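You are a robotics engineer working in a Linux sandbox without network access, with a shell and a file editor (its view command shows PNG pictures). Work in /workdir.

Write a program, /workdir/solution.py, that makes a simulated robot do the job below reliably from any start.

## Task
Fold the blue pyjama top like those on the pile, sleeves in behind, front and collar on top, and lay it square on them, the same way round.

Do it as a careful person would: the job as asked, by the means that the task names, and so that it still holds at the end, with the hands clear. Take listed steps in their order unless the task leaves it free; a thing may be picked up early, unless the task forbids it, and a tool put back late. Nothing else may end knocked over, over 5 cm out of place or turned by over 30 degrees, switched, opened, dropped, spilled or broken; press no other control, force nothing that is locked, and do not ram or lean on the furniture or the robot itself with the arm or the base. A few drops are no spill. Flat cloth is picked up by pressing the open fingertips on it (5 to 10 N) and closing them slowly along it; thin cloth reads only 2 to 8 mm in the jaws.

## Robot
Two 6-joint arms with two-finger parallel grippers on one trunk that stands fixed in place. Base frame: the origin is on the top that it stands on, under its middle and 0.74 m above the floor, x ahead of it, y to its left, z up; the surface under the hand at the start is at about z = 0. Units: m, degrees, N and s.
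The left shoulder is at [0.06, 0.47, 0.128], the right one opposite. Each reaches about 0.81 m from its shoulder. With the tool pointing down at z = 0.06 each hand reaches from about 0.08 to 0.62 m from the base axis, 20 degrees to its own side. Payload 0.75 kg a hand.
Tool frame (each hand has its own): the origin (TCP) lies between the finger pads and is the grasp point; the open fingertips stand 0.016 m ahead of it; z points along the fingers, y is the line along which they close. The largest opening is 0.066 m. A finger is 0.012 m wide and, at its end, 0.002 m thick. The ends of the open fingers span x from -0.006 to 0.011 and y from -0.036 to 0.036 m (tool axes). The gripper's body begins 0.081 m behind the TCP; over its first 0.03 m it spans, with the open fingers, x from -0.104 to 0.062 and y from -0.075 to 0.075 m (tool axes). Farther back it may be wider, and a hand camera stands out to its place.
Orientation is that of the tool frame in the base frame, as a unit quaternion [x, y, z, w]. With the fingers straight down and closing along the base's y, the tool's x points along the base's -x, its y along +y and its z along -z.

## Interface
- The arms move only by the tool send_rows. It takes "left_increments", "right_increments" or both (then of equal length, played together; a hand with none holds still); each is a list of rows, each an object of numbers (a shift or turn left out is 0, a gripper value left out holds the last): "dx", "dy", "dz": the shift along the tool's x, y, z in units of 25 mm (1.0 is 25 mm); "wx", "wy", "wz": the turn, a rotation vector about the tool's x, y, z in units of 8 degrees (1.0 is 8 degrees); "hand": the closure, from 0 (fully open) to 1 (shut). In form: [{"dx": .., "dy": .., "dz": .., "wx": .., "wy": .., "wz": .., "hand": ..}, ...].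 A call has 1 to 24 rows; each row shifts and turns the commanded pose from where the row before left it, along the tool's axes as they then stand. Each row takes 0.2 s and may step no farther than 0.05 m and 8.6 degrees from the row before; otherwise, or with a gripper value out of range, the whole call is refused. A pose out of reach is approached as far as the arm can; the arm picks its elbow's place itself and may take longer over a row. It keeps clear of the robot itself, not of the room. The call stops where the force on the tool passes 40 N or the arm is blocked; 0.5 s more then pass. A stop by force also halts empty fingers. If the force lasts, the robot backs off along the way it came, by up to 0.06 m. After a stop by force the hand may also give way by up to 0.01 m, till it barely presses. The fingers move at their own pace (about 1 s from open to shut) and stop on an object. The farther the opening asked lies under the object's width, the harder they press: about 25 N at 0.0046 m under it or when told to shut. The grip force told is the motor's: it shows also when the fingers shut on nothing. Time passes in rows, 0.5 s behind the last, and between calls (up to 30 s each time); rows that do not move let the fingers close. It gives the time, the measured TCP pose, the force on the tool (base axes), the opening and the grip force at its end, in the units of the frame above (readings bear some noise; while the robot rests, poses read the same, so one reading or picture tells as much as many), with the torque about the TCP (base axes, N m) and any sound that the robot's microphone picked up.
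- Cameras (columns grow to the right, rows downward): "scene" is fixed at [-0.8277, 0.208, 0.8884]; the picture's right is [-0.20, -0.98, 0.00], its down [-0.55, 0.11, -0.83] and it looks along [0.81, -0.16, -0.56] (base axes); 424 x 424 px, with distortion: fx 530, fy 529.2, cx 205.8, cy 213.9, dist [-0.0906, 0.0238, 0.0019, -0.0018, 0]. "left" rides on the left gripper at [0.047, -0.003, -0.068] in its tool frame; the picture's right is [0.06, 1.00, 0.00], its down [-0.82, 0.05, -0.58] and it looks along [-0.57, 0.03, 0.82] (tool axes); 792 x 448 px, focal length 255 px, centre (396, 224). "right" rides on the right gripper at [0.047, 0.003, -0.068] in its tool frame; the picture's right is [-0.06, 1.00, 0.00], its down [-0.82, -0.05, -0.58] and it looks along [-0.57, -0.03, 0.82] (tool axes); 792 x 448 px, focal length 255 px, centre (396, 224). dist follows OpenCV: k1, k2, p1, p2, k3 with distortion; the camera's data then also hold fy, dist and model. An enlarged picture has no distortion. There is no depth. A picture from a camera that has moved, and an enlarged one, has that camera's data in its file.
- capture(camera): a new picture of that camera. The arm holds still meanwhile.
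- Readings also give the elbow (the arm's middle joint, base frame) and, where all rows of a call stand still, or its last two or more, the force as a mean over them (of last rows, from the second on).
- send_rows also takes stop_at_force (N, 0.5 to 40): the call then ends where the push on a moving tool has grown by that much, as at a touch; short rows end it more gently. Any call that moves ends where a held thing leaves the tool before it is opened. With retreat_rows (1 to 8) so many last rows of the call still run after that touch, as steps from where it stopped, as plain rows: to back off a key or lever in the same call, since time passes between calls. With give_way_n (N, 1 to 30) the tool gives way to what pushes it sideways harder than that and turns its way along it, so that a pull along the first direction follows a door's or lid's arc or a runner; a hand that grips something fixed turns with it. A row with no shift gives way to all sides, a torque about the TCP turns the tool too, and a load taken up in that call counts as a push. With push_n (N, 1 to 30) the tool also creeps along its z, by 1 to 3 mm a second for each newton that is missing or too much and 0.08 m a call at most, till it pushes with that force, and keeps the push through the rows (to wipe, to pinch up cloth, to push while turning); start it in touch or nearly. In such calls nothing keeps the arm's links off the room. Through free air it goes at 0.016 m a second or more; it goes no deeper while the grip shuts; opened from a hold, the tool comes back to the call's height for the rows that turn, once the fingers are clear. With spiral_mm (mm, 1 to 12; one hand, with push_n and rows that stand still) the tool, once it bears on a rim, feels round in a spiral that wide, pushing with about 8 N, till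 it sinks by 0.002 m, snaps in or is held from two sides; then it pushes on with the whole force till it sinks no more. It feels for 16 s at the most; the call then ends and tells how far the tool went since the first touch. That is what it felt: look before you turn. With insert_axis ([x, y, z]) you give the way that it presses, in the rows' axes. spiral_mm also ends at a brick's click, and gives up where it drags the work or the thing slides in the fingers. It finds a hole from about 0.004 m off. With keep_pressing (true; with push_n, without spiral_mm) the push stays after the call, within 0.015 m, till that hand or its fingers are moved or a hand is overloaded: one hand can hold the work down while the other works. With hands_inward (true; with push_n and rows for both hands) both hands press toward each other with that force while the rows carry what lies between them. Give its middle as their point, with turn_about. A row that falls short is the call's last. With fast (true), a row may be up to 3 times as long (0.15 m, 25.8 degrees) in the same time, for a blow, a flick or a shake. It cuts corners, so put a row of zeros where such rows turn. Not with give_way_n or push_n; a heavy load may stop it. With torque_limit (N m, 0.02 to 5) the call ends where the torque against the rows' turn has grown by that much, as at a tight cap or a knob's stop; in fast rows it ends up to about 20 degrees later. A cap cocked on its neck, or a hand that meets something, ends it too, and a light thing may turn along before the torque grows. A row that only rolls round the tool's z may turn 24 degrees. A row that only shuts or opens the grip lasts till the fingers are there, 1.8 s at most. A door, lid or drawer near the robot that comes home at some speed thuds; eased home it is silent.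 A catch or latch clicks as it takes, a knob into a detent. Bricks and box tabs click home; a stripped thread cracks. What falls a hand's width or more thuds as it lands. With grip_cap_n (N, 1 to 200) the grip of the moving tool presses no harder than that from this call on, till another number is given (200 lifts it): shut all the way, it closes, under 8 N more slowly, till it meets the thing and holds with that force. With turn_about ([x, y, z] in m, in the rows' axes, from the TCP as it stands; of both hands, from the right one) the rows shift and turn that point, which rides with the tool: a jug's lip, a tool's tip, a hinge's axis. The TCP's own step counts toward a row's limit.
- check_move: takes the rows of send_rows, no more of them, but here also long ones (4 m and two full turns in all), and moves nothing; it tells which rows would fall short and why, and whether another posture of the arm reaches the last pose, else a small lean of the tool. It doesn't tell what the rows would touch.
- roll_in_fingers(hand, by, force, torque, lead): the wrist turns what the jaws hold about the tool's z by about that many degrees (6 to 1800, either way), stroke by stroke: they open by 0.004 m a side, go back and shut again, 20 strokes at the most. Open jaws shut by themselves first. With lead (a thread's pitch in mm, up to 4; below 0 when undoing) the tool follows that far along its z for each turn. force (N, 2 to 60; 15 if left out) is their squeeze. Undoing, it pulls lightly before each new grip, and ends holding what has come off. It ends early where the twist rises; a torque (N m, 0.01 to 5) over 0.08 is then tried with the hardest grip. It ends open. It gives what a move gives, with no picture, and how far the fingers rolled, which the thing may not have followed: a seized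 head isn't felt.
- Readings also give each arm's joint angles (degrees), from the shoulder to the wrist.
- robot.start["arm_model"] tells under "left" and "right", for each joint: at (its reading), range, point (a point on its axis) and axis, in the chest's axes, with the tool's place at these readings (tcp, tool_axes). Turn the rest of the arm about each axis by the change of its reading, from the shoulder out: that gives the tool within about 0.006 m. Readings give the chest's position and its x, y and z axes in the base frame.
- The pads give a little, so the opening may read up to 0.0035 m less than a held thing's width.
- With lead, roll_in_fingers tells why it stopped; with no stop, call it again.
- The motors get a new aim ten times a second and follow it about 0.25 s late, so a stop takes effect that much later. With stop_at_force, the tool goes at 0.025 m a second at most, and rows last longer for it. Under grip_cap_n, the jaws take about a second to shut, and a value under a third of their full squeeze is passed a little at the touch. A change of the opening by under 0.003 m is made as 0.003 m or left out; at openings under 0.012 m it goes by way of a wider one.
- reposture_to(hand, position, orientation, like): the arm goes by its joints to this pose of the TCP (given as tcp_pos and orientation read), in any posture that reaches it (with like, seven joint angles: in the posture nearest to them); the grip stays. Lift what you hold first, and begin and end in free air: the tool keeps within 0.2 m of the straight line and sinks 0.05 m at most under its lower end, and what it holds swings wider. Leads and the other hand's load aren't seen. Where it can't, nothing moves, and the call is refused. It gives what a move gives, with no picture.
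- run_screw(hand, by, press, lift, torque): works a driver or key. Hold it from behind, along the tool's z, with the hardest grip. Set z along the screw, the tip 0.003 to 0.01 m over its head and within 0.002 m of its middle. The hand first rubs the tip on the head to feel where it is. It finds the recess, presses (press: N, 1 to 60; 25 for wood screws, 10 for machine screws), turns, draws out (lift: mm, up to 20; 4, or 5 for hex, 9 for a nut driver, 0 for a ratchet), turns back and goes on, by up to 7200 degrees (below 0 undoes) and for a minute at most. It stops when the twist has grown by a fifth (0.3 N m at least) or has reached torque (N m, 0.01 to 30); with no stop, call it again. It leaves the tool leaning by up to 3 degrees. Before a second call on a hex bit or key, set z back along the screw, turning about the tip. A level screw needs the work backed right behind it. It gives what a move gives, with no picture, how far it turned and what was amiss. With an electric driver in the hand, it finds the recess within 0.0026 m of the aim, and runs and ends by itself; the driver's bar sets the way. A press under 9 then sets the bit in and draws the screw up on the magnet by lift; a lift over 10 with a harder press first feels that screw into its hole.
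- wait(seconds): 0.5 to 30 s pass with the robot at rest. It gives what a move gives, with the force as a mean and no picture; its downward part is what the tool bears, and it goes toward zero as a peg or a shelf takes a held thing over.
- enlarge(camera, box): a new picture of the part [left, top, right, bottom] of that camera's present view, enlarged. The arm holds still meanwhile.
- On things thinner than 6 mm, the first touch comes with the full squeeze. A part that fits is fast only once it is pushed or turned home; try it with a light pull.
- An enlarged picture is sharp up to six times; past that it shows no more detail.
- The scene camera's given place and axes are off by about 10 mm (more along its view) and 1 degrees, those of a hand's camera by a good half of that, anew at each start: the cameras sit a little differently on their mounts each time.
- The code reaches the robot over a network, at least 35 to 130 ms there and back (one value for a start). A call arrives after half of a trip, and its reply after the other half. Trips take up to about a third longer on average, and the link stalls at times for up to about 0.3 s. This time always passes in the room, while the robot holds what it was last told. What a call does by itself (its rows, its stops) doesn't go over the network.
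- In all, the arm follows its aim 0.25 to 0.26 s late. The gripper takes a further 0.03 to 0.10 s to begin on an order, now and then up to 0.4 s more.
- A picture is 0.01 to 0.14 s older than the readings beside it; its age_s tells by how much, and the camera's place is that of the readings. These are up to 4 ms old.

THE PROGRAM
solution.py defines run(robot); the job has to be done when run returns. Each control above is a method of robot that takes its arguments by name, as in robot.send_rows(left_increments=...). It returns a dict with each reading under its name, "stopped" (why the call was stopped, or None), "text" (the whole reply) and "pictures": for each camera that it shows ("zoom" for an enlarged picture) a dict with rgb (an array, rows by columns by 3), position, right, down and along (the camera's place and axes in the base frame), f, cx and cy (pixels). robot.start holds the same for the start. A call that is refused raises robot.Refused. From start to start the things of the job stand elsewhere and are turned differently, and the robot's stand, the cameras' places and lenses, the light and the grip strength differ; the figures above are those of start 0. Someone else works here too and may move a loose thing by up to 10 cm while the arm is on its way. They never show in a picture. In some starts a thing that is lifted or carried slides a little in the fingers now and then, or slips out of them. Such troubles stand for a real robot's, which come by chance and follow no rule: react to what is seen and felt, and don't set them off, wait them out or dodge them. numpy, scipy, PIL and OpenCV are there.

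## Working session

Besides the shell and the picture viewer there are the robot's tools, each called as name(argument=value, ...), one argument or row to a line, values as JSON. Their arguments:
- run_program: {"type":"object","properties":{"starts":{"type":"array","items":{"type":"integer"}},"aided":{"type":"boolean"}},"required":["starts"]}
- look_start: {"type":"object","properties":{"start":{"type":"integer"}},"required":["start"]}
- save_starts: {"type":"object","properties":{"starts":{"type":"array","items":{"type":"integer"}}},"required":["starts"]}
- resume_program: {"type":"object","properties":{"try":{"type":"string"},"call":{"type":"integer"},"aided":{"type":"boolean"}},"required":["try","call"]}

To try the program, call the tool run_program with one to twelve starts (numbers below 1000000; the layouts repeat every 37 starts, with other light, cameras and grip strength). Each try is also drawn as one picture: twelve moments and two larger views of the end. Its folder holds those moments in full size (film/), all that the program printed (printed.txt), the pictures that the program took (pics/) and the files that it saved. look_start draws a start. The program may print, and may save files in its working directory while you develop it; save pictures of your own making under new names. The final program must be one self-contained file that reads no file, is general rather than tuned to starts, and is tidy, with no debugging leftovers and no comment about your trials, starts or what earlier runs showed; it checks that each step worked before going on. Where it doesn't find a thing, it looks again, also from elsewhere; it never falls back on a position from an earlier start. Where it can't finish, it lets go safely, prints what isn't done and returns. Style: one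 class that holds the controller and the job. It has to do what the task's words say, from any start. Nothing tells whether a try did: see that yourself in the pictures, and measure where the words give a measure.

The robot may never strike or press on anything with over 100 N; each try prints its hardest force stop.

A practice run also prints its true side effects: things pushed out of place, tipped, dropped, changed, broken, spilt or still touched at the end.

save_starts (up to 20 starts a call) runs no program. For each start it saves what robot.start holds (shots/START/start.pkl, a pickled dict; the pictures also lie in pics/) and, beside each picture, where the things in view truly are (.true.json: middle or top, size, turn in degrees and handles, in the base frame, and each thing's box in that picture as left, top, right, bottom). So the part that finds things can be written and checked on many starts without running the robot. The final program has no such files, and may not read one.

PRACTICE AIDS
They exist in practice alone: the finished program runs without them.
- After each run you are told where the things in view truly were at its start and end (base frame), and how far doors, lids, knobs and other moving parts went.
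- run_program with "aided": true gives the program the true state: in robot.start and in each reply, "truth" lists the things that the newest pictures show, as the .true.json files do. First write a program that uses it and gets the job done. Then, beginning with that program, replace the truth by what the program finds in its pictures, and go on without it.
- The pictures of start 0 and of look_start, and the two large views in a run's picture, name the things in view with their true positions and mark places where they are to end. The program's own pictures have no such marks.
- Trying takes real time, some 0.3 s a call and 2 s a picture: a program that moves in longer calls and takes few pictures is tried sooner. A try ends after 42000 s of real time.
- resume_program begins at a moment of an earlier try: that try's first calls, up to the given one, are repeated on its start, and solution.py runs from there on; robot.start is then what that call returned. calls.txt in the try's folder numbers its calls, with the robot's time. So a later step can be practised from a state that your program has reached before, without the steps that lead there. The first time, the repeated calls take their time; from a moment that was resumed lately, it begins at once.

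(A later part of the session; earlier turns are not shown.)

```bash
cd /workdir; cat src/b_ctrl.py
```

```text
class Folder:
    """The arms' controller and the folding job."""

    def __init__(self, robot):
        self.robot = robot
        self.state = robot.start
        self.errors = {hand: np.zeros(12) for hand in SIDES}
        self.command = {hand: self.read_pose(hand) for hand in SIDES}
        self.lead = {hand: np.zeros(6) for hand in SIDES}  # how far the joints' commands run ahead of their aims
        self.seat = {}
        for hand in SIDES:
            p, axes = self.command[hand]
            picture = robot.start["pictures"][hand]
            self.seat[hand] = (axes.T @ (picture["position"] - p), axes.T @ self.camera_axes(picture))
        self.white = {hand: None for hand in SIDES}
        self.brightest = {hand: np.zeros((448, 792), np.float32) for hand in SIDES}
        self.pile = None  # x, y and yaw of the pile as last seen
        self.pile_home = None  # where the pile belongs
        self.sights = []  # for each place at which the pile has stood, the sights of its print
        self.side = 1  # the sign of y on the pile's side of the table
        self.edge = WORK_DEPTH  # x of the table's far edge
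        self.cloth = np.zeros(MAP_SHAPE, bool)  # the cells that the blue top covered at the last look
        self.mosaic = None  # the table from above at that look
        self.push_table = None  # see push_styles

    # ------------------------------------------------------------------- poses

    def read_pose(self, hand):
        return (np.array(self.state[hand + "_tcp_pos"], float),
                Rotation.from_quat(self.state[hand + "_orientation"]).as_matrix())

    def true_joints(self, hand, pose):
        q = inverse(hand, *pose)
        if np.isnan(q).any():
            q = np.array(self.state[hand + "_joint angles"])[[0, 1, 3, 4, 5, 6]]
        return q + self.errors[hand][:6]

    def pose(self, hand):
        """Where the hand truly is."""
        return forward(hand, self.true_joints(hand, self.read_pose(hand)))

    def aim(self, hand):
        """Where the hand is meant to be, in true terms."""
        return forward(hand, self.true_joints(hand, self.command[hand]) - self.lead[hand])

    def gap(self, hand):
        return self.state[hand + "_finger_gap"]

    @staticmethod
    def cheapest(hand, p, axes, cost):
        """Of many poses, the one of least cost that the arm reaches."""
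        p, axes = np.broadcast_to(p, axes.shape[:-1]).reshape(-1, 3), axes.reshape(-1, 3, 3)
        cost = np.where(reaches(hand, p, axes), np.ravel(cost), np.inf)
        if not np.isfinite(cost).any():
            raise RuntimeError(f"the {hand} hand cannot reach {p[0].round(2)}")
        return p[cost.argmin()], axes[cost.argmin()]

    def nearest(self, hand, p, axes):
        """The pose, leant over as little as the arm demands."""
        tilt, swing = np.meshgrid(np.arange(0, 112, 2.0), np.arange(-180, 180, 30.0))
        toward = rot(2, heading(p - SHOULDER[hand]) + swing)
        turned = toward @ rot(1, -tilt) @ np.swapaxes(toward, -1, -2) @ axes
        return self.cheapest(hand, p, turned, tilt * (1 + 0.3 * np.abs(np.sin(np.radians(swing)))))

    def facing(self, hand, p, lean=0.0):
        """A pose in the arm's own plane that leans outward by about lean."""
        return self.nearest(hand, np.asarray(p, float), tool(heading(p - SHOULDER[hand]), lean))

    def home(self, hand):
        return self.facing(hand, [0.30, 0.36 * SIGN[hand], 0.32])

    def aside(self, hand):
        return self.facing(hand, [0.33, 0.52 * SIGN[hand], 0.36], 20)

    def lifted(self, hands, height):
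        return {hand: self.nearest(hand, self.aim(hand)[0] + height * UP, self.aim(hand)[1]) for hand in hands}

    @staticmethod
    def fingertip_offers(hand, place, along, lean, play, roll=0):
        """Poses and costs for fingertips at a place that lean along a heading and close across it, give or take play."""
        yaw, tilt, flip = (a.ravel() for a in np.meshgrid(np.arange(-play, play + 1, 10.0), np.arange(-40, 56, 5.0), [0, 180]))
        p, axes = touching(place[:2], tool(along + yaw, tilt, roll + flip), place[2])
        cost = np.abs(tilt - lean) + 0.5 * np.abs(yaw) + 0.15 * np.abs(inverse(hand, p, axes)[..., 5])
        return p, axes, np.where(reaches(hand, p + 0.07 * UP, axes), 20 * cost, np.inf)

    @staticmethod
    def pair(offers):
        """Of each hand's offers (positions, axes, costs), the cheapest two that are in reach and clear of each other."""
        poses, costs = {}, {}
        for hand, (p, axes, cost) in offers.items():
            lowest = (arm_balls(hand, p, axes)[0][..., 2] - BALL_RADII).min(-1)
            cost = cost + 8 * (45 - inverse(hand, p, axes)[:, 2]).clip(0) ** 2
            order = np.argsort(cost)
            order = order[(reaches(hand, p, axes) & (lowest > np.minimum(p[:, 2] - 0.03, 0.12)))[order]]
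            order = np.r_[order[:30], order[30:430:8]]
            poses[hand], costs[hand] = (p[order], axes[order]), cost[order]
        room = separation([part[:, None] for part in poses["left"]], poses["right"])
        total = np.where(room > 0.022, costs["left"][:, None] + costs["right"], np.inf)
        if not np.isfinite(total).any():
            raise RuntimeError("the hands cannot reach there together")
        chosen = np.unravel_index(total.argmin(), total.shape)
        return {hand: (poses[hand][0][index], poses[hand][1][index]) for hand, index in zip(SIDES, chosen)}

    def carrying(self, holds, before):
        """Poses that hold cloth at points, like those before. Each hand is to lean along a heading by a given angle.

        Leaning otherwise twists the cloth in its plane, so a hand short of reach rather cants to the side.
        """
        lean, cant, yaw = (a.ravel() for a in np.meshgrid(np.arange(-40, 106, 5.0), np.arange(-100, 101, 5.0), [-14, 0, 14]))
        offers = {}
        for hand, (point, along, wanted, weight, canted) in holds.items():
            axes = rot(2, along + yaw) @ rot(0, cant) @ tool(0, lean)
            turn = np.degrees(Rotation.from_matrix(before[hand][1].T @ axes).magnitude())
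            cost = weight * (lean - wanted) ** 2 + 0.5 * (cant - canted) ** 2 + 4 * yaw ** 2 + 0.4 * turn ** 2
            offers[hand] = (point - 0.008 * axes[..., 2], axes, cost)
        return self.pair(offers)

    # ------------------------------------------------------------------ motion

    def play(self, paths, grip=None, **options):
        """Send each hand through its true poses, one a row. Tells whether it got there."""
        rows = {hand: np.array([inverse(hand, *pose) for pose in path]) for hand, path in paths.items()}
        if any(np.isnan(q).any() for q in rows.values()):
            raise RuntimeError("a hand's way leaves its reach")
        count = len(next(iter(rows.values())))
        closure = [None] * count if grip is None else np.broadcast_to(grip, count)
        for first in range(0, count, 24):
            increments = {hand + "_increments": [self.row(hand, q, shut) for q, shut in
                                                 zip(rows[hand][first:first + 24], closure[first:])] for hand in rows}
            self.state = self.robot.send_rows(**increments, **options)
            if not self.follow(paths):
                return False
        return True

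    def row(self, hand, q, closure):
        """The row that takes an arm to true joint angles, leading each joint by as much as it trails."""
        change = (2 * (q - inverse(hand, *self.aim(hand)))).clip(-FRICTION / 2, FRICTION / 2)
        self.lead[hand] = (self.lead[hand] + change).clip(-FRICTION, FRICTION)
        pose = forward(hand, q - self.errors[hand][:6] + self.lead[hand])
        p, axes = self.command[hand]
        shift = axes.T @ (pose[0] - p) / 0.025
        turn = Rotation.from_matrix(axes.T @ pose[1]).as_rotvec(degrees=True) / 8
        self.command[hand] = pose
        row = dict(zip(("dx", "dy", "dz", "wx", "wy", "wz"), map(float, (*shift, *turn))))
        return row if closure is None else dict(row, hand=float(closure))

    def follow(self, hands):
        """Take over the measured pose as the command where the robot has done so."""
        astray = any(np.linalg.norm(self.read_pose(hand)[0] - self.command[hand][0]) > 0.045 for hand in hands)
        if self.state["stopped"] or astray or "measured one" in self.state["text"]:
            for hand in hands:
                self.command[hand], self.lead[hand] = self.read_pose(hand), np.zeros(6)
            return False
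        return True

    @staticmethod
    def swinging(hand, start, end):
        """A curve (from 0..1 to poses) on which the joints turn evenly."""
        qa, qb = inverse(hand, *start), inverse(hand, *end)
        return lambda t: forward(hand, qa + t[:, None] * (qb - qa))

    def straight(self, hand, start, end):
        """A curve on which the TCP keeps to a line, unless that leaves the arm's reach."""
        spin = Rotation.from_matrix(start[1].T @ end[1]).as_rotvec()

        def curve(t):
            axes = start[1] @ Rotation.from_rotvec(t[:, None] * spin).as_matrix()
            if np.linalg.norm(spin) > np.radians(75):
                axes = self.swinging(hand, start, end)(t)[1]
            return start[0] + t[:, None] * (end[0] - start[0]), axes
        return self.swinging(hand, start, end) if np.isnan(inverse(hand, *curve(np.linspace(0, 1, 49)))).any() else curve

    def route(self, goals, shape, step=0.04, turn=7.2):
        """Rows through successive goals ({hand: pose}), none longer than step and turn."""
        now = {hand: self.aim(hand) for hand in SIDES if any(hand in goal for goal in goals)}
        paths = {hand: [] for hand in now}
        fine = np.linspace(0, 1, 25)
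        for goal in goals:
            curves = {hand: shape(hand, now[hand], goal.get(hand, now[hand])) for hand in now}
            effort = np.full(len(fine) - 1, 1e-9)
            for p, axes in (curve(fine) for curve in curves.values()):
                angle = np.degrees(Rotation.from_matrix(np.swapaxes(axes[:-1], 1, 2) @ axes[1:]).magnitude())
                effort = np.max([effort, np.linalg.norm(np.diff(p, axis=0), axis=1) / step, angle / turn], axis=0)
            total = np.r_[0, np.cumsum(effort)]
            times = np.interp(np.linspace(0, total[-1], int(np.ceil(total[-1])) + 1)[1:], total, fine)
            for hand in now:
                paths[hand] += zip(*curves[hand](times))
                now[hand] = paths[hand][-1]
        return paths

    def move(self, *goals, step=0.04, grip=None):
        return self.play(self.route(goals, self.straight, step), grip)

    def stacked(self, paths):
        """Each hand's positions and axes along its way, from where it is now."""
        return {hand: [np.array(part) for part in zip(self.aim(hand), *paths.get(hand, []))] for hand in SIDES}

    def is_free(self, paths):
        """Whether ways keep off the robot, off each other and above the things on the table."""
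        poses = self.stacked(paths)
        rooms = [separation(poses["left"], poses["right"]) - 0.03]
        for hand in paths:
            centres = arm_balls(hand, *poses[hand])[0]
            rooms += [clearance(hand, *poses[hand]) - 0.012, (centres[..., 2] - BALL_RADII).min(-1) - 0.125,
                      WORK_DEPTH - (centres[..., 0] + BALL_RADII).max(-1)]
        return all(room.min() > min(0, room[0], room[-1]) - 0.008 for room in rooms) and rooms[0][-1] > -0.02

    def travel(self, goal, grip=None):
        """Go through free air: at once, one hand after the other, or by way of home; fast if the arms keep apart."""
        for _ in range(3):
            singles = [{hand: pose} for hand, pose in goal.items()]
            homes = {hand: self.home(hand) for hand in SIDES}
            plans = list(itertools.product(([goal], singles, singles[::-1], [homes, goal]), (self.swinging, self.straight)))
            plan = next((plan for plan in plans if self.is_free(self.route(*plan))), plans[-2])
            fast = bool(separation(*self.stacked(self.route(*plan)).values()).min() > 0.06)
            paths = self.route(*plan, 0.08, 17.0) if fast else self.route(*plan)
            if self.play({hand: path + path[-1:] for hand, path in paths.items()}, grip, fast=fast):
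                return
        raise RuntimeError("the arms are blocked")

    def hold_still(self, hands, closure, **options):
        return self.play({hand: [self.aim(hand)] * len(closure) for hand in hands}, closure, **options)

    def press(self, hands, closure, force):
        """Push the fingertips down while the jaws take the given closures."""
        before = {hand: self.command[hand] for hand in hands}
        if self.hold_still(hands, closure, push_n=force):
            for hand, (p, axes) in before.items():
                self.command[hand] = (p + axes[:, 2] * ((self.read_pose(hand)[0] - p) @ axes[:, 2] + 0.008), axes)

    def feel_along(self, hand, way, axes):
        """Lead the fingertips through points one by one, making up for the distance by which the hand trails."""
        lead = np.zeros(3)
        for point in way:
            goal = touching(point[:2], axes, point[2])[0]
            self.move({hand: self.nearest(hand, goal + lead, axes)}, step=0.02)
            lead = (lead + 0.7 * (goal - self.pose(hand)[0])).clip(-0.014, 0.014)

    def holding(self):
        return all(self.gap(hand) > HELD for hand in SIDES)

    def carry(self, goals, step):
        """Move what both hands hold through poses; after a stop, on to the last one. Tells whether they still hold it."""
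        if not self.move(*goals, step=step) and self.holding():
            self.move(goals[-1], step=step)
        return self.holding()

    def pinch(self, poses, openings, nudges, force=6.0, least=HELD):
        """Press on the poses and gather cloth. Tells whether both hands hold enough.

        A hand that does not tries again from the next opening, with its spot moved by its nudge.
        """
        hands = list(poses)
        self.travel({hand: self.nearest(hand, p + 0.1 * UP, axes) for hand, (p, axes) in poses.items()},
                    closure_for(openings[0]))
        for attempt, opening in enumerate(openings):
            start = closure_for(opening)
            if attempt:
                self.hold_still(hands, [start])
            spots = {hand: poses[hand][0] + at(attempt * nudges[hand], 0.0) for hand in hands}
            self.move({hand: self.nearest(hand, spots[hand] + 0.022 * UP, poses[hand][1]) for hand in hands}, step=0.03)
            lag = {hand: (spots[hand] - self.pose(hand)[0]).clip(-0.008, 0.008) for hand in hands}
            self.move({hand: self.nearest(hand, spots[hand] + at(lag[hand], 0.002), poses[hand][1]) for hand in hands})
            self.press(hands, np.r_[np.full(4, start), np.linspace(start, 1, 2 + int(opening / 0.018))[1:]], force)
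            if any(self.gap(hand) > 0.012 for hand in hands):
                self.hold_still(hands, [1.0, 1.0])
            hands = [hand for hand in hands if self.gap(hand) < least]
            if not hands:
                break
        return not hands

    def release(self, opening, rise=0.09):
        self.hold_still(SIDES, np.full(2, closure_for(opening)))
        self.move(self.lifted(SIDES, rise))

    # ----------------------------------------------------------------- cameras

    @staticmethod
    def camera_axes(picture):
        return Rotation.from_matrix(np.c_[picture["right"], picture["down"], picture["along"]]).as_matrix()

    def camera(self, hand, q, errors):
        """True place and axes of a hand's camera for joint readings q."""
        p, axes = forward(hand, q + errors[:6])
        place, turn = self.seat[hand]
        return p + axes @ (place + errors[6:9] / 1000), axes @ turn @ Rotation.from_rotvec(errors[9:], True).as_matrix()

    def look(self, hand, box=None):
        """A picture of a hand's camera, whole or a box enlarged, with the camera's true pose."""
        if box is None:
            picture = self.robot.capture(camera=hand)["pictures"][hand]
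        else:
            picture = self.robot.enlarge(camera=hand, box=box)["pictures"]["zoom"]
        axes = self.camera_axes(picture) @ self.seat[hand][1].T
        q = self.true_joints(hand, (picture["position"] - axes @ self.seat[hand][0], axes)) - self.errors[hand][:6]
        view = dict(hand=hand, q=q, rgb=picture["rgb"], f=picture["f"],
                    centre=np.array([picture["cx"], picture["cy"]]) - 0.5)
        view["origin"], view["axes"] = self.camera(hand, q, self.errors[hand])
        view["white"] = self.table_colour(view)
        return view

    def settle_at(self, poses):
        """Come to rest in free air, where the readings also show how the command has drifted."""
        self.travel(poses, 0.0)
        self.state = self.robot.wait(seconds=0.5)
        for hand in poses:
            told, read = inverse(hand, *self.command[hand]), inverse(hand, *self.read_pose(hand))
            self.command[hand] = forward(hand, told + 0.25 * np.nan_to_num(read + self.lead[hand] - told))

    def table_colour(self, view):
        """The bare table's colour in a picture; its last known colour if too little of it shows."""
        rows, cols = np.mgrid[2:view["rgb"].shape[0]:4, 2:view["rgb"].shape[1]:4]
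        spots = on_plane(view, np.stack([cols, rows], -1))
        rgb = view["rgb"][rows, cols].astype(np.float32) + 1
        known = self.white[view["hand"]]
        tint = rgb / (1.0 if known is None else known / known.max())
        grey = tint.max(-1) < (1.35 if known is None else 1.15) * tint.min(-1)
        grey &= (np.abs(spots[..., 0] - 0.18) < 0.18) & (np.abs(spots[..., 1]) < 0.6)
        grey &= rgb.mean(-1) > 0.5 * np.percentile(rgb.mean(-1), 90)
        if grey.sum() > 500:
            self.white[view["hand"]] = np.median(rgb[grey], axis=0)
        elif known is None:
            return np.percentile(rgb, 85, axis=(0, 1)).astype(np.float32)
        return self.white[view["hand"]]

    @staticmethod
    def box_around(pixels, margin):
        """The smallest box of the picture's shape that holds the pixels."""
        low, high = np.min(pixels, 0) - margin, np.max(pixels, 0) + margin
        size = np.array([792, 448]) * np.clip(((high - low) / [792, 448]).max(), 0.2, 1.0)
        corner = np.clip((low + high - size) / 2, 0, [792, 448] - size)
        return [int(round(v)) for v in (*corner, *(corner + size))]

    def poses_that_show(self, hand, place, radius):
        """Joint angles, drawn at random, at which the camera sees a disc on the table clear of the fingers."""
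        random = np.random.default_rng(0)
        p = random.uniform([0.12, -0.16, 0.16], [0.44, 0.62, 0.44], (30000, 3)) * [1, SIGN[hand], 1]
        axes = tool(heading(p - SHOULDER[hand]) + random.uniform(-60, 60, len(p)), random.uniform(-35, 45, len(p)),
                    random.uniform(-120, 120, len(p)))
        rim = place + at(radius * direction(np.arange(0, 360, 90)), 0.0)
        eye = p + axes @ self.seat[hand][0]
        seen = (rim - eye[:, None]) @ axes @ self.seat[hand][1]
        u, v = np.moveaxis(seen[..., :2] / np.maximum(seen[..., 2:], 1e-3), -1, 0)
        shows = ((np.abs(u) < 1.2) & (v > -0.82) & ((v < -0.25) | (np.abs(u) < 0.4 + 0.3 * v)) & (v < 0.6)).all(-1)
        shows &= (eye - place)[:, 2] > 0.5 * np.linalg.norm(eye - place, axis=1)
        p, axes = p[shows], axes[shows]
        q = inverse(hand, p, axes)
        easy = (q[:, 4] > 20) & (np.abs(q[:, 3]) < 60) & (np.abs(q[:, 5]) < 130) & ((p - HAND * axes[..., 2])[:, 0] > 0.15)
        return q[easy & reaches(hand, p, axes, 0.04)]

    # ------------------------------------------------------------- calibration

    def sight_pile(self, hand):
        """Picture the pile. Gives its rough place and, if they show, its stars' pixels."""
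        view = self.look(hand)
        self.brightest[hand] = np.maximum(self.brightest[hand], sum(colours(view)) / 3)
        pink = largest_blob(closed(pink_mask(colours(view)), 2))
        if pink.sum() < 250:
            return None, None
        pixels = np.argwhere(pink)[:, ::-1]
        place = on_plane(view, pixels, 0.045).mean(0)
        view = self.look(hand, self.box_around(pixels, 8))
        match = match_stars(view, largest_blob(pink_mask(colours(view))), 0.048)
        if match is None:
            return place, None
        return place, dict(view, rgb=None, stars=match[0], pixels=match[1])

    def find_pile(self):
        """Search the table with both cameras for the pile."""
        for x, y, yaw in ((0.30, 0.34, -10), (0.20, 0.25, -20), (0.40, 0.45, 0), (0.32, 0.15, -60)):
            self.travel({hand: (np.array([x, y * SIGN[hand], 0.33]), tool(yaw * SIGN[hand], -2)) for hand in SIDES}, 0)
            places = [self.sight_pile(hand)[0] for hand in SIDES]
            places = [place for place in places if place is not None]
            if places:
                return max(places, key=lambda place: abs(place[1]))
        raise RuntimeError("no pile is in sight")

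    @staticmethod
    def star_points(pile):
        return STARS @ rot(2, pile[2]).T + [pile[0], pile[1], 0.0]

    def star_rays(self, hand, q, errors, points):
        origin, axes = self.camera(hand, q, errors)
        v = (points - origin) @ axes
        return v[:, :2] / v[:, 2:]

    def telling_poses(self, hand, place, count, batch):
        """Poses, out of a batch of those that show the pile, that together tell most about the arm's errors."""
        points = self.star_points([place[0], place[1], 0.0])
        offers = []
        for q in self.poses_that_show(hand, place, 0.1)[batch::3][:100]:
            base = self.star_rays(hand, q, np.zeros(12), points)
            slope = [self.star_rays(hand, q, 0.01 * e * ERROR_SPREAD, points) - base for e in np.eye(12)]
            slope += [self.star_rays(hand, q, np.zeros(12), points + 0.001 * e) - base for e in np.eye(3)[:2]]
            slope = np.array(slope).reshape(14, -1) / 0.01 / 0.003
            offers.append((q, slope @ slope.T))
        chosen, knowledge = [], np.eye(14)
        while offers and len(chosen) < count:
            q, gain = offers.pop(int(np.argmax([np.linalg.slogdet(knowledge + gain)[1] for _, gain in offers])))
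            chosen.append(q)
            knowledge = knowledge + gain
        ordered = [inverse(hand, *self.aim(hand))]
        while chosen:
            ordered.append(chosen.pop(int(np.argmin([np.abs(q - ordered[-1]).max() for q in chosen]))))
        return [forward(hand, q) for q in ordered[1:]]

    def fit_errors(self):
        """Fit both arms' errors and the pile's poses to all sights. Gives the latest sights' misses in degrees."""
        tips = {hand: finger_tips(self.brightest[hand]) for hand in SIDES}
        x = np.zeros(24)
        for first, *_ in self.sights:
            yaw, shift = fit_rigid(STARS[first["stars"], :2], on_plane(first, first["pixels"], 0.048)[:, :2])
            x = np.r_[x, shift, yaw]

        def misses(x):
            errors = dict(zip(SIDES, x[:24].reshape(2, 12)))
            return [self.star_rays(s["hand"], s["q"], errors[s["hand"]], self.star_points(pile)[s["stars"]])
                    - (s["pixels"] - s["centre"]) / s["f"]
                    for pile, sights in zip(x[24:].reshape(-1, 3), self.sights) for s in sights]

        def residuals(x):
            parts = [miss.ravel() / 0.003 for miss in misses(x)] + [x[:24] / np.tile(ERROR_SPREAD, 2)]
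            for hand, errors in zip(SIDES, x[:24].reshape(2, 12)):
                if tips[hand] is not None:
                    place, turn = self.seat[hand]
                    v = (FINGER_TIPS - place - errors[6:9] / 1000) @ turn
                    v = v @ Rotation.from_rotvec(errors[9:], True).as_matrix()
                    seen = (tips[hand] - [395.5, 223.5]) / 255.3
                    parts.append((v[:, :2] / v[:, 2:] - seen).ravel() / 0.006)
            return np.concatenate(parts)

        for loss in ("linear", "soft_l1"):
            x = least_squares(residuals, x, loss=loss, f_scale=2.0, x_scale="jac", max_nfev=30).x
        self.errors = dict(zip(SIDES, x[:24].reshape(2, 12)))
        self.pile_home, self.pile = x[24:27], x[-3:]
        return np.array([np.degrees(np.abs(miss).mean()) for miss in misses(x)[-len(self.sights[-1]):]])

    def gather_sights(self, place, sights):
        """Look at the print on the pile from many poses of each arm."""
        for hand in sorted(SIDES, key=lambda hand: -SIGN[hand] * place[1]):
            self.travel({OTHER[hand]: self.aside(OTHER[hand]), hand: self.home(hand)})
            for batch, count in enumerate((7, 3, 3)):
                for pose in self.telling_poses(hand, place, count, batch):
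                    self.settle_at({hand: pose})
                    sights += filter(None, self.sight_pile(hand)[1:])
                if sights:
                    self.fit_errors()
                    place = at(self.pile, 0.045)
                if sum(sight["hand"] == hand for sight in sights) >= 6:
                    break

    def calibrate(self):
        """Learn where hands, cameras and the pile truly are, from the pile where it now stands."""
        before = self.errors
        for attempt in range(3):
            place = at(self.pile, 0.045) if self.sights and not attempt else self.find_pile()
            sights = []
            self.sights.append(sights)
            self.gather_sights(place, sights)
            if sights:
                good = [sight for sight, miss in zip(sights, self.fit_errors()) if miss < 0.3]
                if len(good) >= len(sights) - 2 and all(sum(s["hand"] == hand for s in good) >= 3 for hand in SIDES):
                    sights[:] = good
                    self.fit_errors()
                    return
            self.sights.pop()
            self.errors = before
        raise RuntimeError("the cameras cannot be calibrated on the pile")

    # ------------------------------------------------------ the table from above

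    def from_above(self, view, z):
        """A picture laid onto the map of the table: its colours, and where it shows anything."""
        pixels, depth = project(view, at(MAP, z))
        pixels = pixels.astype(np.float32)
        rgb = cv2.remap(view["rgb"].astype(np.float32) / view["white"], pixels, None, cv2.INTER_LINEAR)
        free = (~grown(self.brightest[view["hand"]] < 0.55, 4)).astype(np.uint8)
        shown = cv2.remap(free, pixels, None, cv2.INTER_NEAREST) > 0
        return rgb, shown & (depth > 0.05) & (pixels > 1).all(-1) & (pixels < [790, 446]).all(-1)

    def overlook(self, hand, spot):
        """A pose whose camera sees a band along x through the spot, clear of the fingers."""
        tilt, height, back = np.meshgrid(np.arange(-4, 56, 4), np.arange(0.32, 0.53, 0.03), [0.0, 0.04, 0.08, 0.12])
        axes = tool(-90 * SIGN[hand], tilt)
        ray = axes @ rot(1, -8) @ UP
        p = at(spot + back[..., None] * unit([0.28, 0.25 * SIGN[hand]] - spot), 0.0)
        p = p + ray * (height / ray[..., 2])[..., None] - axes @ self.seat[hand][0]
        return self.cheapest(hand, p, axes, np.abs(tilt) - 120 * height + 500 * back)

    def survey(self, centre):
        """Map the table from above around a spot, each cell from its steepest view, and find the blue top on it."""
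        steepest, mosaic = np.zeros(MAP_SHAPE), np.zeros(MAP_SHAPE + (3,), np.float32)
        bare = np.zeros(MAP_SHAPE, bool)
        for inner in SIDES:
            offsets = {hand: SIGN[hand] * (0.08 if hand == inner else 0.31) for hand in SIDES}
            self.settle_at({hand: self.overlook(hand, centre + np.array([0.0, offsets[hand]])) for hand in SIDES})
            for hand in SIDES:
                view = self.look(hand)
                rgb, shown = self.from_above(view, 0.004)
                steep = shown * view["origin"][2] / np.linalg.norm(MAP - view["origin"][:2], axis=2).clip(0.05)
                steep[grown(opened((rgb.max(2) < 0.3) & ~blue_mask(rgb), 4), 3)] *= 0.01
                mosaic[steep > steepest] = rgb[steep > steepest]
                steepest = np.maximum(steepest, steep)
                bare |= (steep > 1.2) & (rgb.min(2) > 0.4) & ~grown(solid(blue_mask(rgb) | ~shown), 2)
        self.cloth = largest_blob(opened(solid(blue_mask(mosaic)) & ~bare, 2))
        self.mosaic = mosaic

    def overhead(self, hand, place, height):
        """A pose whose camera looks down on a place from straight above, or nearly, between the open fingers."""
        yaw, tilt, far = np.meshgrid(np.arange(0, 360, 15.0), np.arange(0, 40, 3.0), height + np.array([0, -0.03, -0.06]))
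        toward = rot(2, heading(place - SHOULDER[hand]))
        axes = toward @ rot(1, -tilt) @ toward.T @ tool(yaw, 16)
        p = place - far[..., None] * (axes @ rot(1, -16) @ UP) - axes @ self.seat[hand][0]
        q = inverse(hand, p, axes)
        return self.cheapest(hand, p, axes, tilt - 150 * far + 0.04 * (np.abs(q[..., 3]) + np.abs(q[..., 5])))
```

```bash
cd /workdir; cat src/c2_spread.py; cat src/c1_push.py; cat src/z_run.py; cat final.sh build.sh
```

```text
    def stand(self):
        """Where the pile stands while the top is folded: in both hands' reach, its collar toward the middle."""
        return np.array([min(0.265 - 0.008 * self.side, self.edge - 0.12), 0.205 * self.side, 90.0 + 90.0 * self.side])

    def stage_pile(self):
        """Slide the pile to its stand, unless it is there or the top is in the way. Tells whether it moved."""
        room = self.pile_room()(self.stand())
        if pose_miss(self.pile, self.stand()) < 0.03 or room < (0.03 if self.heaped() else -0.025):
            return False
        self.slide_pile(self.stand() + [0, self.side * np.clip(0.012 - room, 0, 0.012), 0])
        if len(self.sights) < 2:
            self.calibrate()
        return True

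    # ------------------------------------------------------- spreading the top

    def heaped(self):
        return self.cloth.sum() * CELL ** 2 < 0.05

    def find_top(self):
        """Look for the blue top all over the table, then at it from right above."""
        for y in (-0.1, 0.1, -0.25):
            if self.cloth.sum() * CELL ** 2 < 0.008:
                self.survey(np.array([0.3, y * self.side]))
        if self.cloth.sum() * CELL ** 2 < 0.008:
            raise RuntimeError("the blue top is not in sight")
        self.survey(MAP[self.cloth].mean(0).clip([0.2, -0.2], [0.3, 0.2]))

    def cuff_spots(self):
        """The cloth's two farthest ends, keeping off the robot and the edges of the pile and of the table."""
        from_pile = np.abs((MAP - self.pile[:2]) @ rot(2, self.pile[2])[:2, :2]).max(-1) - HALF
        free = self.cloth & (np.abs(from_pile - 0.01) > 0.03) & (np.abs(MAP) < [self.edge - 0.015, WORK_WIDTH]).all(-1)
        for foot, radius in ((SHOULDER["left"][:2], 0.157), (SHOULDER["right"][:2], 0.157), (0.0, 0.1)):
            free &= np.linalg.norm(MAP - foot, axis=2) > radius
        if free.sum() * CELL ** 2 < 0.004:
            raise RuntimeError("the blue top cannot be picked up where it lies")
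        return {hand: at(spot, PILE_TOP * (on_map(from_pile, spot) < 0)) for hand, spot in zip(SIDES, farthest_spots(free))}

    def take_cuffs(self, spots):
        inward = {hand: unit((spots[OTHER[hand]] - spots[hand])[:2]) for hand in SIDES}
        poses = self.pair({hand: self.fingertip_offers(hand, spots[hand], heading(inward[hand]), 20, 40) for hand in SIDES})
        return self.pinch(poses, [0.066] * 3, {hand: 0.018 * inward[hand] for hand in SIDES}, 3.5)

    def clothesline(self, x, y, z, half, lean=15):
        """Poses for both hands, half to either side of a point whose y counts toward the pile."""
        return {hand: self.facing(hand, [x, self.side * y + SIGN[hand] * half, z], lean) for hand in SIDES}

    def pull(self):
        """How hard the cloth and the joints' friction draw the hands together."""
        self.state = self.robot.wait(seconds=0.5)
        return -sum(SIGN[hand] * self.state[hand + "_force"][1] for hand in SIDES)

    def stretch(self, widest):
        """Lift the cloth and draw it out between the hands, no farther than it yields. Gives half their distance."""
        self.move(self.lifted(SIDES, 0.06), self.clothesline(0.3, -0.115, 0.25, 0.15, 30), step=0.042)
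        for half in np.r_[0.21, 0.25, np.arange(widest, 0.27, -0.015)[::-1]]:
            self.move(self.clothesline(0.32, -0.115, min(0.42, half + 0.12), half, 40), step=0.042)
            if not self.holding() or self.pull() > TAUT_PULL:
                return half - EASE
        return widest

    def spread(self, toward):
        """Hang the top by its cuffs and lay it down doubled over beside the pile, its collar toward +x or -x."""
        hem = min(0.16, self.edge - 0.27) if toward < 0 else min(FAR_HEM, self.edge - 0.02)
        spots, heaped = self.cuff_spots(), self.heaped()
        sleeves = [np.linalg.norm(spots[hand][:2] - MAP[self.cloth].mean(0)) for hand in SIDES[::self.side]]
        if self.take_cuffs(spots):
            half = self.stretch(HEAP_SPAN if heaped else FULL_SPAN)
            sleeve = min(HEAP_SLEEVE, 1.4 * half) if heaped else 2 * half * sleeves[0] / sum(sleeves)
            y = max(sleeve - half - BESIDE, half - WORK_WIDTH)
            way = [self.clothesline(max(hem - toward * on, 0.125), y, z, half) for on, z in SPREAD_WAY]
            outer, inner = y - half + 0.027, min(y + half, 0.085)
            way.append(self.clothesline(max(hem - toward * 0.22, 0.15), (inner + outer) / 2, 0.09, (inner - outer) / 2))
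            if self.holding() and self.carry(way[:1], 0.04):
                self.carry(way[1:], 0.035)
        self.let_go()

    def see_top(self, toward):
        self.survey(np.array([0.3, -0.115 * self.side]))
        return measure_top(self.cloth, self.mosaic, np.array([toward, 0.0]))

    def draw(self, top, spot, way, openings):
        """Pinch the lying top at a spot on either side of its middle line, and carry that toward the hem and up."""
        along = top["axes"][:, 0]
        yaw, tilt, roll = (a.ravel() for a in np.meshgrid([-10, 0, 10], np.arange(-40, 41, 5.0), [0, 180]))
        offers, nudges = {}, {}
        for out in (top["axes"][:, 1], -top["axes"][:, 1]):
            hand = SIDES[int(out[1] < 0)]
            p, axes = touching(top["origin"] + spot[0] * along + spot[1] * out, tool(heading(-out) + yaw, tilt, roll))
            offers[hand] = (p, axes, tilt ** 2 + yaw ** 2 + 0.05 * inverse(hand, p, axes)[:, 5] ** 2)
            nudges[hand] = 0.003 * out + 0.004 * np.sign(0.05 - spot[0]) * along
        if self.pinch(self.pair(offers), openings, nudges, NECK_FORCE):
            poses = {hand: self.aim(hand) for hand in SIDES}
            self.carry([{hand: self.nearest(hand, at(p[:2] + on * along + [0, 0.003 * SIGN[hand]], z), axes)
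                         for hand, (p, axes) in poses.items()} for on, z in way], 0.025)
        self.release(0.03)

    def align(self, top):
        """Draw the yoke alone over the body, till its collar lies at the hem."""
        shift = top["length"] - top["star"] - COLLAR
        way = [(0, 0.07), (shift - 0.01, 0.066), (shift + 0.008, 0.024)]
        self.draw(top, (top["star"] + NECK_PINCH[0], NECK_PINCH[1]), way, NECK_OPENINGS)

    def unroll(self, top):
        """Lift the fold and draw it back, so that a hem that has turned under comes out again."""
        self.draw(top, FOLD_PINCH, UNROLL_WAY, FOLD_OPENINGS)

    def even_up(self, toward, leeway):
        """Align and smooth the top as it lies after spreading. Gives its measures, or None if that fails."""
        top = self.see_top(toward)
        if not top or top["star"] > 0.085 or abs(self.side * top["origin"][1] + BESIDE) > 0.075 + 3 * leeway:
            return None
        for slack in leeway + 0.002 * np.arange(8):
            if top["length"] - top["star"] > COLLAR + 0.014:
                self.align(top)
            elif top["length"] + top["star"] < SMOOTH_LENGTH - slack:
                self.unroll(top)
            else:
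                return top
            top = self.see_top(toward)
            if not top:
                break
        return None

    def lay_out(self):
        """Spread the top and even it up, starting over if need be. Gives its measures."""
        toward, blanks = -self.side, 0
        for attempt in range(SPREADS):
            self.find_top()
            self.spread(toward)
            top = self.even_up(toward, 0.002 * attempt)
            if attempt:
                self.locate_pile(SIDES[self.side < 0])
            if self.stage_pile() and top:
                top = self.see_top(toward)
            if top and pose_miss(self.pile, self.stand()) < 0.045:
                return top
            blank = big_star(self.cloth, self.mosaic) is None and self.cloth.sum() * CELL ** 2 > 0.07
            blanks = blank * (blanks + 1)
            if blanks == 3:
                toward, blanks = -toward, 0
        raise RuntimeError("the blue top does not come to lie flat")

    def let_go(self):
        """Open the hands and lift them clear; what they hold up in the air is first lowered beside the pile."""
        if any(self.gap(hand) < 0.02 and self.aim(hand)[0][2] > 0.15 for hand in SIDES):
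            half = np.clip(abs(self.aim("left")[0][1] - self.aim("right")[0][1]) / 2, 0.1, 0.2)
            for y, z in ((-0.12, self.aim("left")[0][2].clip(0.3, 0.45)), (-0.14, 0.12)):
                if not self.move(self.clothesline(0.27, y, z, half)):
                    self.move(self.clothesline(0.27, y, z, half))
        self.release(0.066)

    # -------------------------------------------------------- sliding the pile

    def viewpoint(self, hand, radius):
        """Poses from which a hand looks steeply down on the pile, with the other one out of its way."""
        place = at(self.pile, PILE_TOP)
        q = self.poses_that_show(hand, place, radius)
        if not len(q):
            return {hand: self.home(hand)}
        p, axes = forward(hand, q)
        slant = np.linalg.norm((p + axes @ self.seat[hand][0] - place)[:, :2], axis=1) / p[:, 2]
        best = np.argmin(slant + np.abs(q - inverse(hand, *self.aim(hand))).max(1) / 400)
        return {hand: (p[best], axes[best]), OTHER[hand]: self.aside(OTHER[hand])}

    def locate_pile(self, hand):
        """See where the pile now stands by its outline, from more than one side if need be."""
        for viewer, radius in ((hand, 0.14), (hand, 0.18), (OTHER[hand], 0.16)):
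            self.settle_at(self.viewpoint(viewer, radius))
            rgb, shown = self.from_above(self.look(viewer), 0.045 if self.cloth.any() else 0.07)
            inside = pink_mask(np.moveaxis(rgb, -1, 0)) | green_mask(rgb) | (blue_mask(rgb) & ~self.cloth.any())
            found = fit_square(solid(inside & shown), shown & ~grown(self.cloth, 5), self.pile)
            if found is not None:
                self.pile = found
                return
        raise RuntimeError("the pile is not in sight")

    def push_styles(self, tips):
        """For fingertip poses (x, y, heading), a bit for each of the PUSH_STYLES in which a hand can stand there."""
        corner, size, shape = np.array([-0.12, -0.7, 0.0]), np.array([0.02, 0.02, 15.0]), (33, 71, 24)
        if self.push_table is None:
            grid = np.moveaxis(np.indices(shape), 0, -1) * size + corner
            self.push_table = np.zeros(shape, np.uint8)
            for bit, (hand, style) in enumerate(PUSH_STYLES):
                fit = [reaches(hand, *pushing_pose(drawn_back(grid, back), style, z), 0.018)
                       for back, z in ((0.0, PUSH_LEVEL), PUSH_ABOVE)]
                self.push_table[fit[0] & fit[1]] |= 1 << bit
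            self.push_table[[0, -1]] = self.push_table[:, [0, -1]] = 0
        x, y, turn = np.moveaxis(np.rint((tips - corner) / size).astype(int), -1, 0)
        return self.push_table[x.clip(0, shape[0] - 1), y.clip(0, shape[1] - 1), turn % shape[2]]

    def pile_room(self):
        """A function that tells how much room piles have from everything else and from the table's edge."""
        taken = self.cloth | (np.linalg.norm(MAP, axis=2) < POST_FOOT[0]) | (np.abs(MAP[..., 0] - 0.24) > 0.31)
        for hand in SIDES:
            taken |= np.linalg.norm(MAP - SHOULDER[hand][:2], axis=2) < ARM_BASE[0] - 0.01
        distance = CELL * (ndimage.distance_transform_edt(~taken) - ndimage.distance_transform_edt(taken))
        rim = np.array([(a, b) for a in np.linspace(-1, 1, 5) for b in np.linspace(-1, 1, 5) if 1 in (abs(a), abs(b))])

        def room(piles):
            points = piles[..., None, :2] + HALF * rim @ rot(2, -piles[..., 2])[..., :2, :2]
            return np.minimum(on_map(distance, points).min(-1), self.edge - 0.07 - piles[..., 0])
        return room

    def push_options(self, goal):
        """A function that tells where each of the PUSHES takes piles, and in which styles it can be made, if any."""
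        room, off_cloth = self.pile_room(), ~grown(self.cloth, 22)

        def options(piles):
            ends, tips = pushed(piles[..., None, None, None, :], *PUSHES)
            tips[..., 0, :] = drawn_back(tips[..., 0, :], PUSH_RUN_UP)
            styles = np.bitwise_and.accumulate(self.push_styles(tips) * on_map(off_cloth, tips), axis=-1)
            margin = np.minimum(np.minimum(room(piles), room(goal)) - 0.003, 0.022)[..., None, None, None]
            styles[styles > 0] *= room(ends[styles > 0]) > np.broadcast_to(margin, styles.shape)[styles > 0]
            return ends, np.bitwise_and.accumulate(styles, axis=-1) * (PUSHES[2] > 0.02)
        return options

    def push_planner(self, goal):
        """A function that gives a pile's best push toward the goal (side, curve, length, styles), or None.

        Each pose is given the cost of what is left to do from there, allowing for pushes that stray.
        """
        options, effort = self.push_options(goal), 1 + 2 * PUSHES[2]
        size, shape = np.array([0.02, 0.02, 7.5]), np.array([22, 32, 41])
        middle = np.array([0.25, 0.28 * self.side, goal[2]])

        def place(piles):
            return np.moveaxis(at(piles - middle, wrap(piles[..., 2] - goal[2])) / size + (shape - 1) / 2, -1, 0)

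        def leaving(piles):
            return np.minimum((pose_miss(piles, goal) / 0.015) ** 3, 40)

        poses = middle + size * (np.moveaxis(np.indices(shape), 0, -1) - (shape - 1) / 2)
        links = [np.where(styles, np.ravel_multi_index(np.rint(place(ends)).astype(int), shape, "clip"), -1)
                 for ends, styles in map(options, poses)]
        costs, cramped = np.full(shape, np.inf), 3.0 * (self.pile_room()(poses) < 0.012)
        for _ in range(14):
            pushing = [(effort + np.append(costs, np.inf)[link]).min((-1, -2, -3)) for link in links]
            costs = ndimage.gaussian_filter(np.minimum(leaving(poses), cramped + pushing), 0.55)

        def plan(pile):
            ends, styles = options(pile)
            ahead = ndimage.map_coordinates(costs, place(ends), order=1, mode="nearest")
            cost = np.where(styles, effort + np.minimum(ahead, leaving(ends) + 1), np.inf)
            best = np.unravel_index(cost.argmin(), cost.shape)
            return (*(part[best] for part in PUSHES), styles[best]) if cost[best] < leaving(pile) else None
        return plan

    def push(self, side, curve, length, styles, veer):
        """Slide the pile along an arc with the open fingertips, turned against its veer. Gives the hand that did it."""
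        tips = pushed(self.pile, side, curve, np.linspace(0, length + PUSH_GIVE[0], 2 + int(length / 0.02)))[1]
        tips[1:, 2] += curve * PUSH_GIVE[1] - veer
        low = [drawn_back(tips[0], PUSH_RUN_UP), *tips, drawn_back(tips[-1], PUSH_RUN_UP)]
        way = np.array([drawn_back(low[0], PUSH_ABOVE[0]), *low, drawn_back(low[-1], PUSH_ABOVE[0])])
        levels = np.r_[PUSH_ABOVE[1], np.full(len(low), PUSH_LEVEL), PUSH_ABOVE[1]]
        offers = []
        for bit, (hand, style) in enumerate(PUSH_STYLES):
            if int(styles) >> bit & 1:
                p, axes = pushing_pose(way, style, levels)
                reach = np.linalg.norm(p - SHOULDER[hand], axis=1).max()
                offers.append((10 * (~reaches(hand, p, axes, 0.008)).sum() + reach + 0.08 * (bit // 2), hand, p, axes))
        _, hand, p, axes = min(offers, key=lambda offer: offer[0])
        poses = [{hand: self.nearest(hand, *pose)} for pose in zip(p, axes)]
        self.travel({**poses[0], OTHER[hand]: self.aside(OTHER[hand])}, 0.0)
        self.move(poses[1], step=0.03)
        self.move(*poses[2:-1], step=0.02)
        self.move(poses[-1])
        self.pile = pushed(self.pile, side, curve, length)[0]
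        return hand

    def slide_pile(self, goal):
        """Push the pile to a pose, looking at it after every push. Tells whether it got there."""
        plan, veers = self.push_planner(goal), np.zeros(4)
        for near_enough in np.linspace(0.016, 0.036, 14):
            push = plan(self.pile)
            if push is None or pose_miss(self.pile, goal) < near_enough:
                break
            side = push[0]
            hand, expected = self.push(*push, veers[side]), self.pile
            self.locate_pile(hand)
            veers[side] = np.clip(veers[side] + 0.7 * wrap(self.pile[2] - expected[2]), -10, 10)
        return pose_miss(self.pile, goal) < 0.04


def run(robot):
    Folder(robot).work()
#!/bin/bash
# final.sh : the build without development aids
cd /workdir; cat src/a_head.py src/b_ctrl.py src/c[0-9]_*.py src/z_run.py > solution.py; python3 -m py_compile solution.py && date
#!/bin/bash
# build.sh EXPERIMENT : development build
cd /workdir; cat src/a_head.py src/b_ctrl.py src/c[0-9]_*.py src/dev.py src/$1.py > solution.py; cp solution.py tools/sol.py; python3 -m py_compile solution.py && date
```

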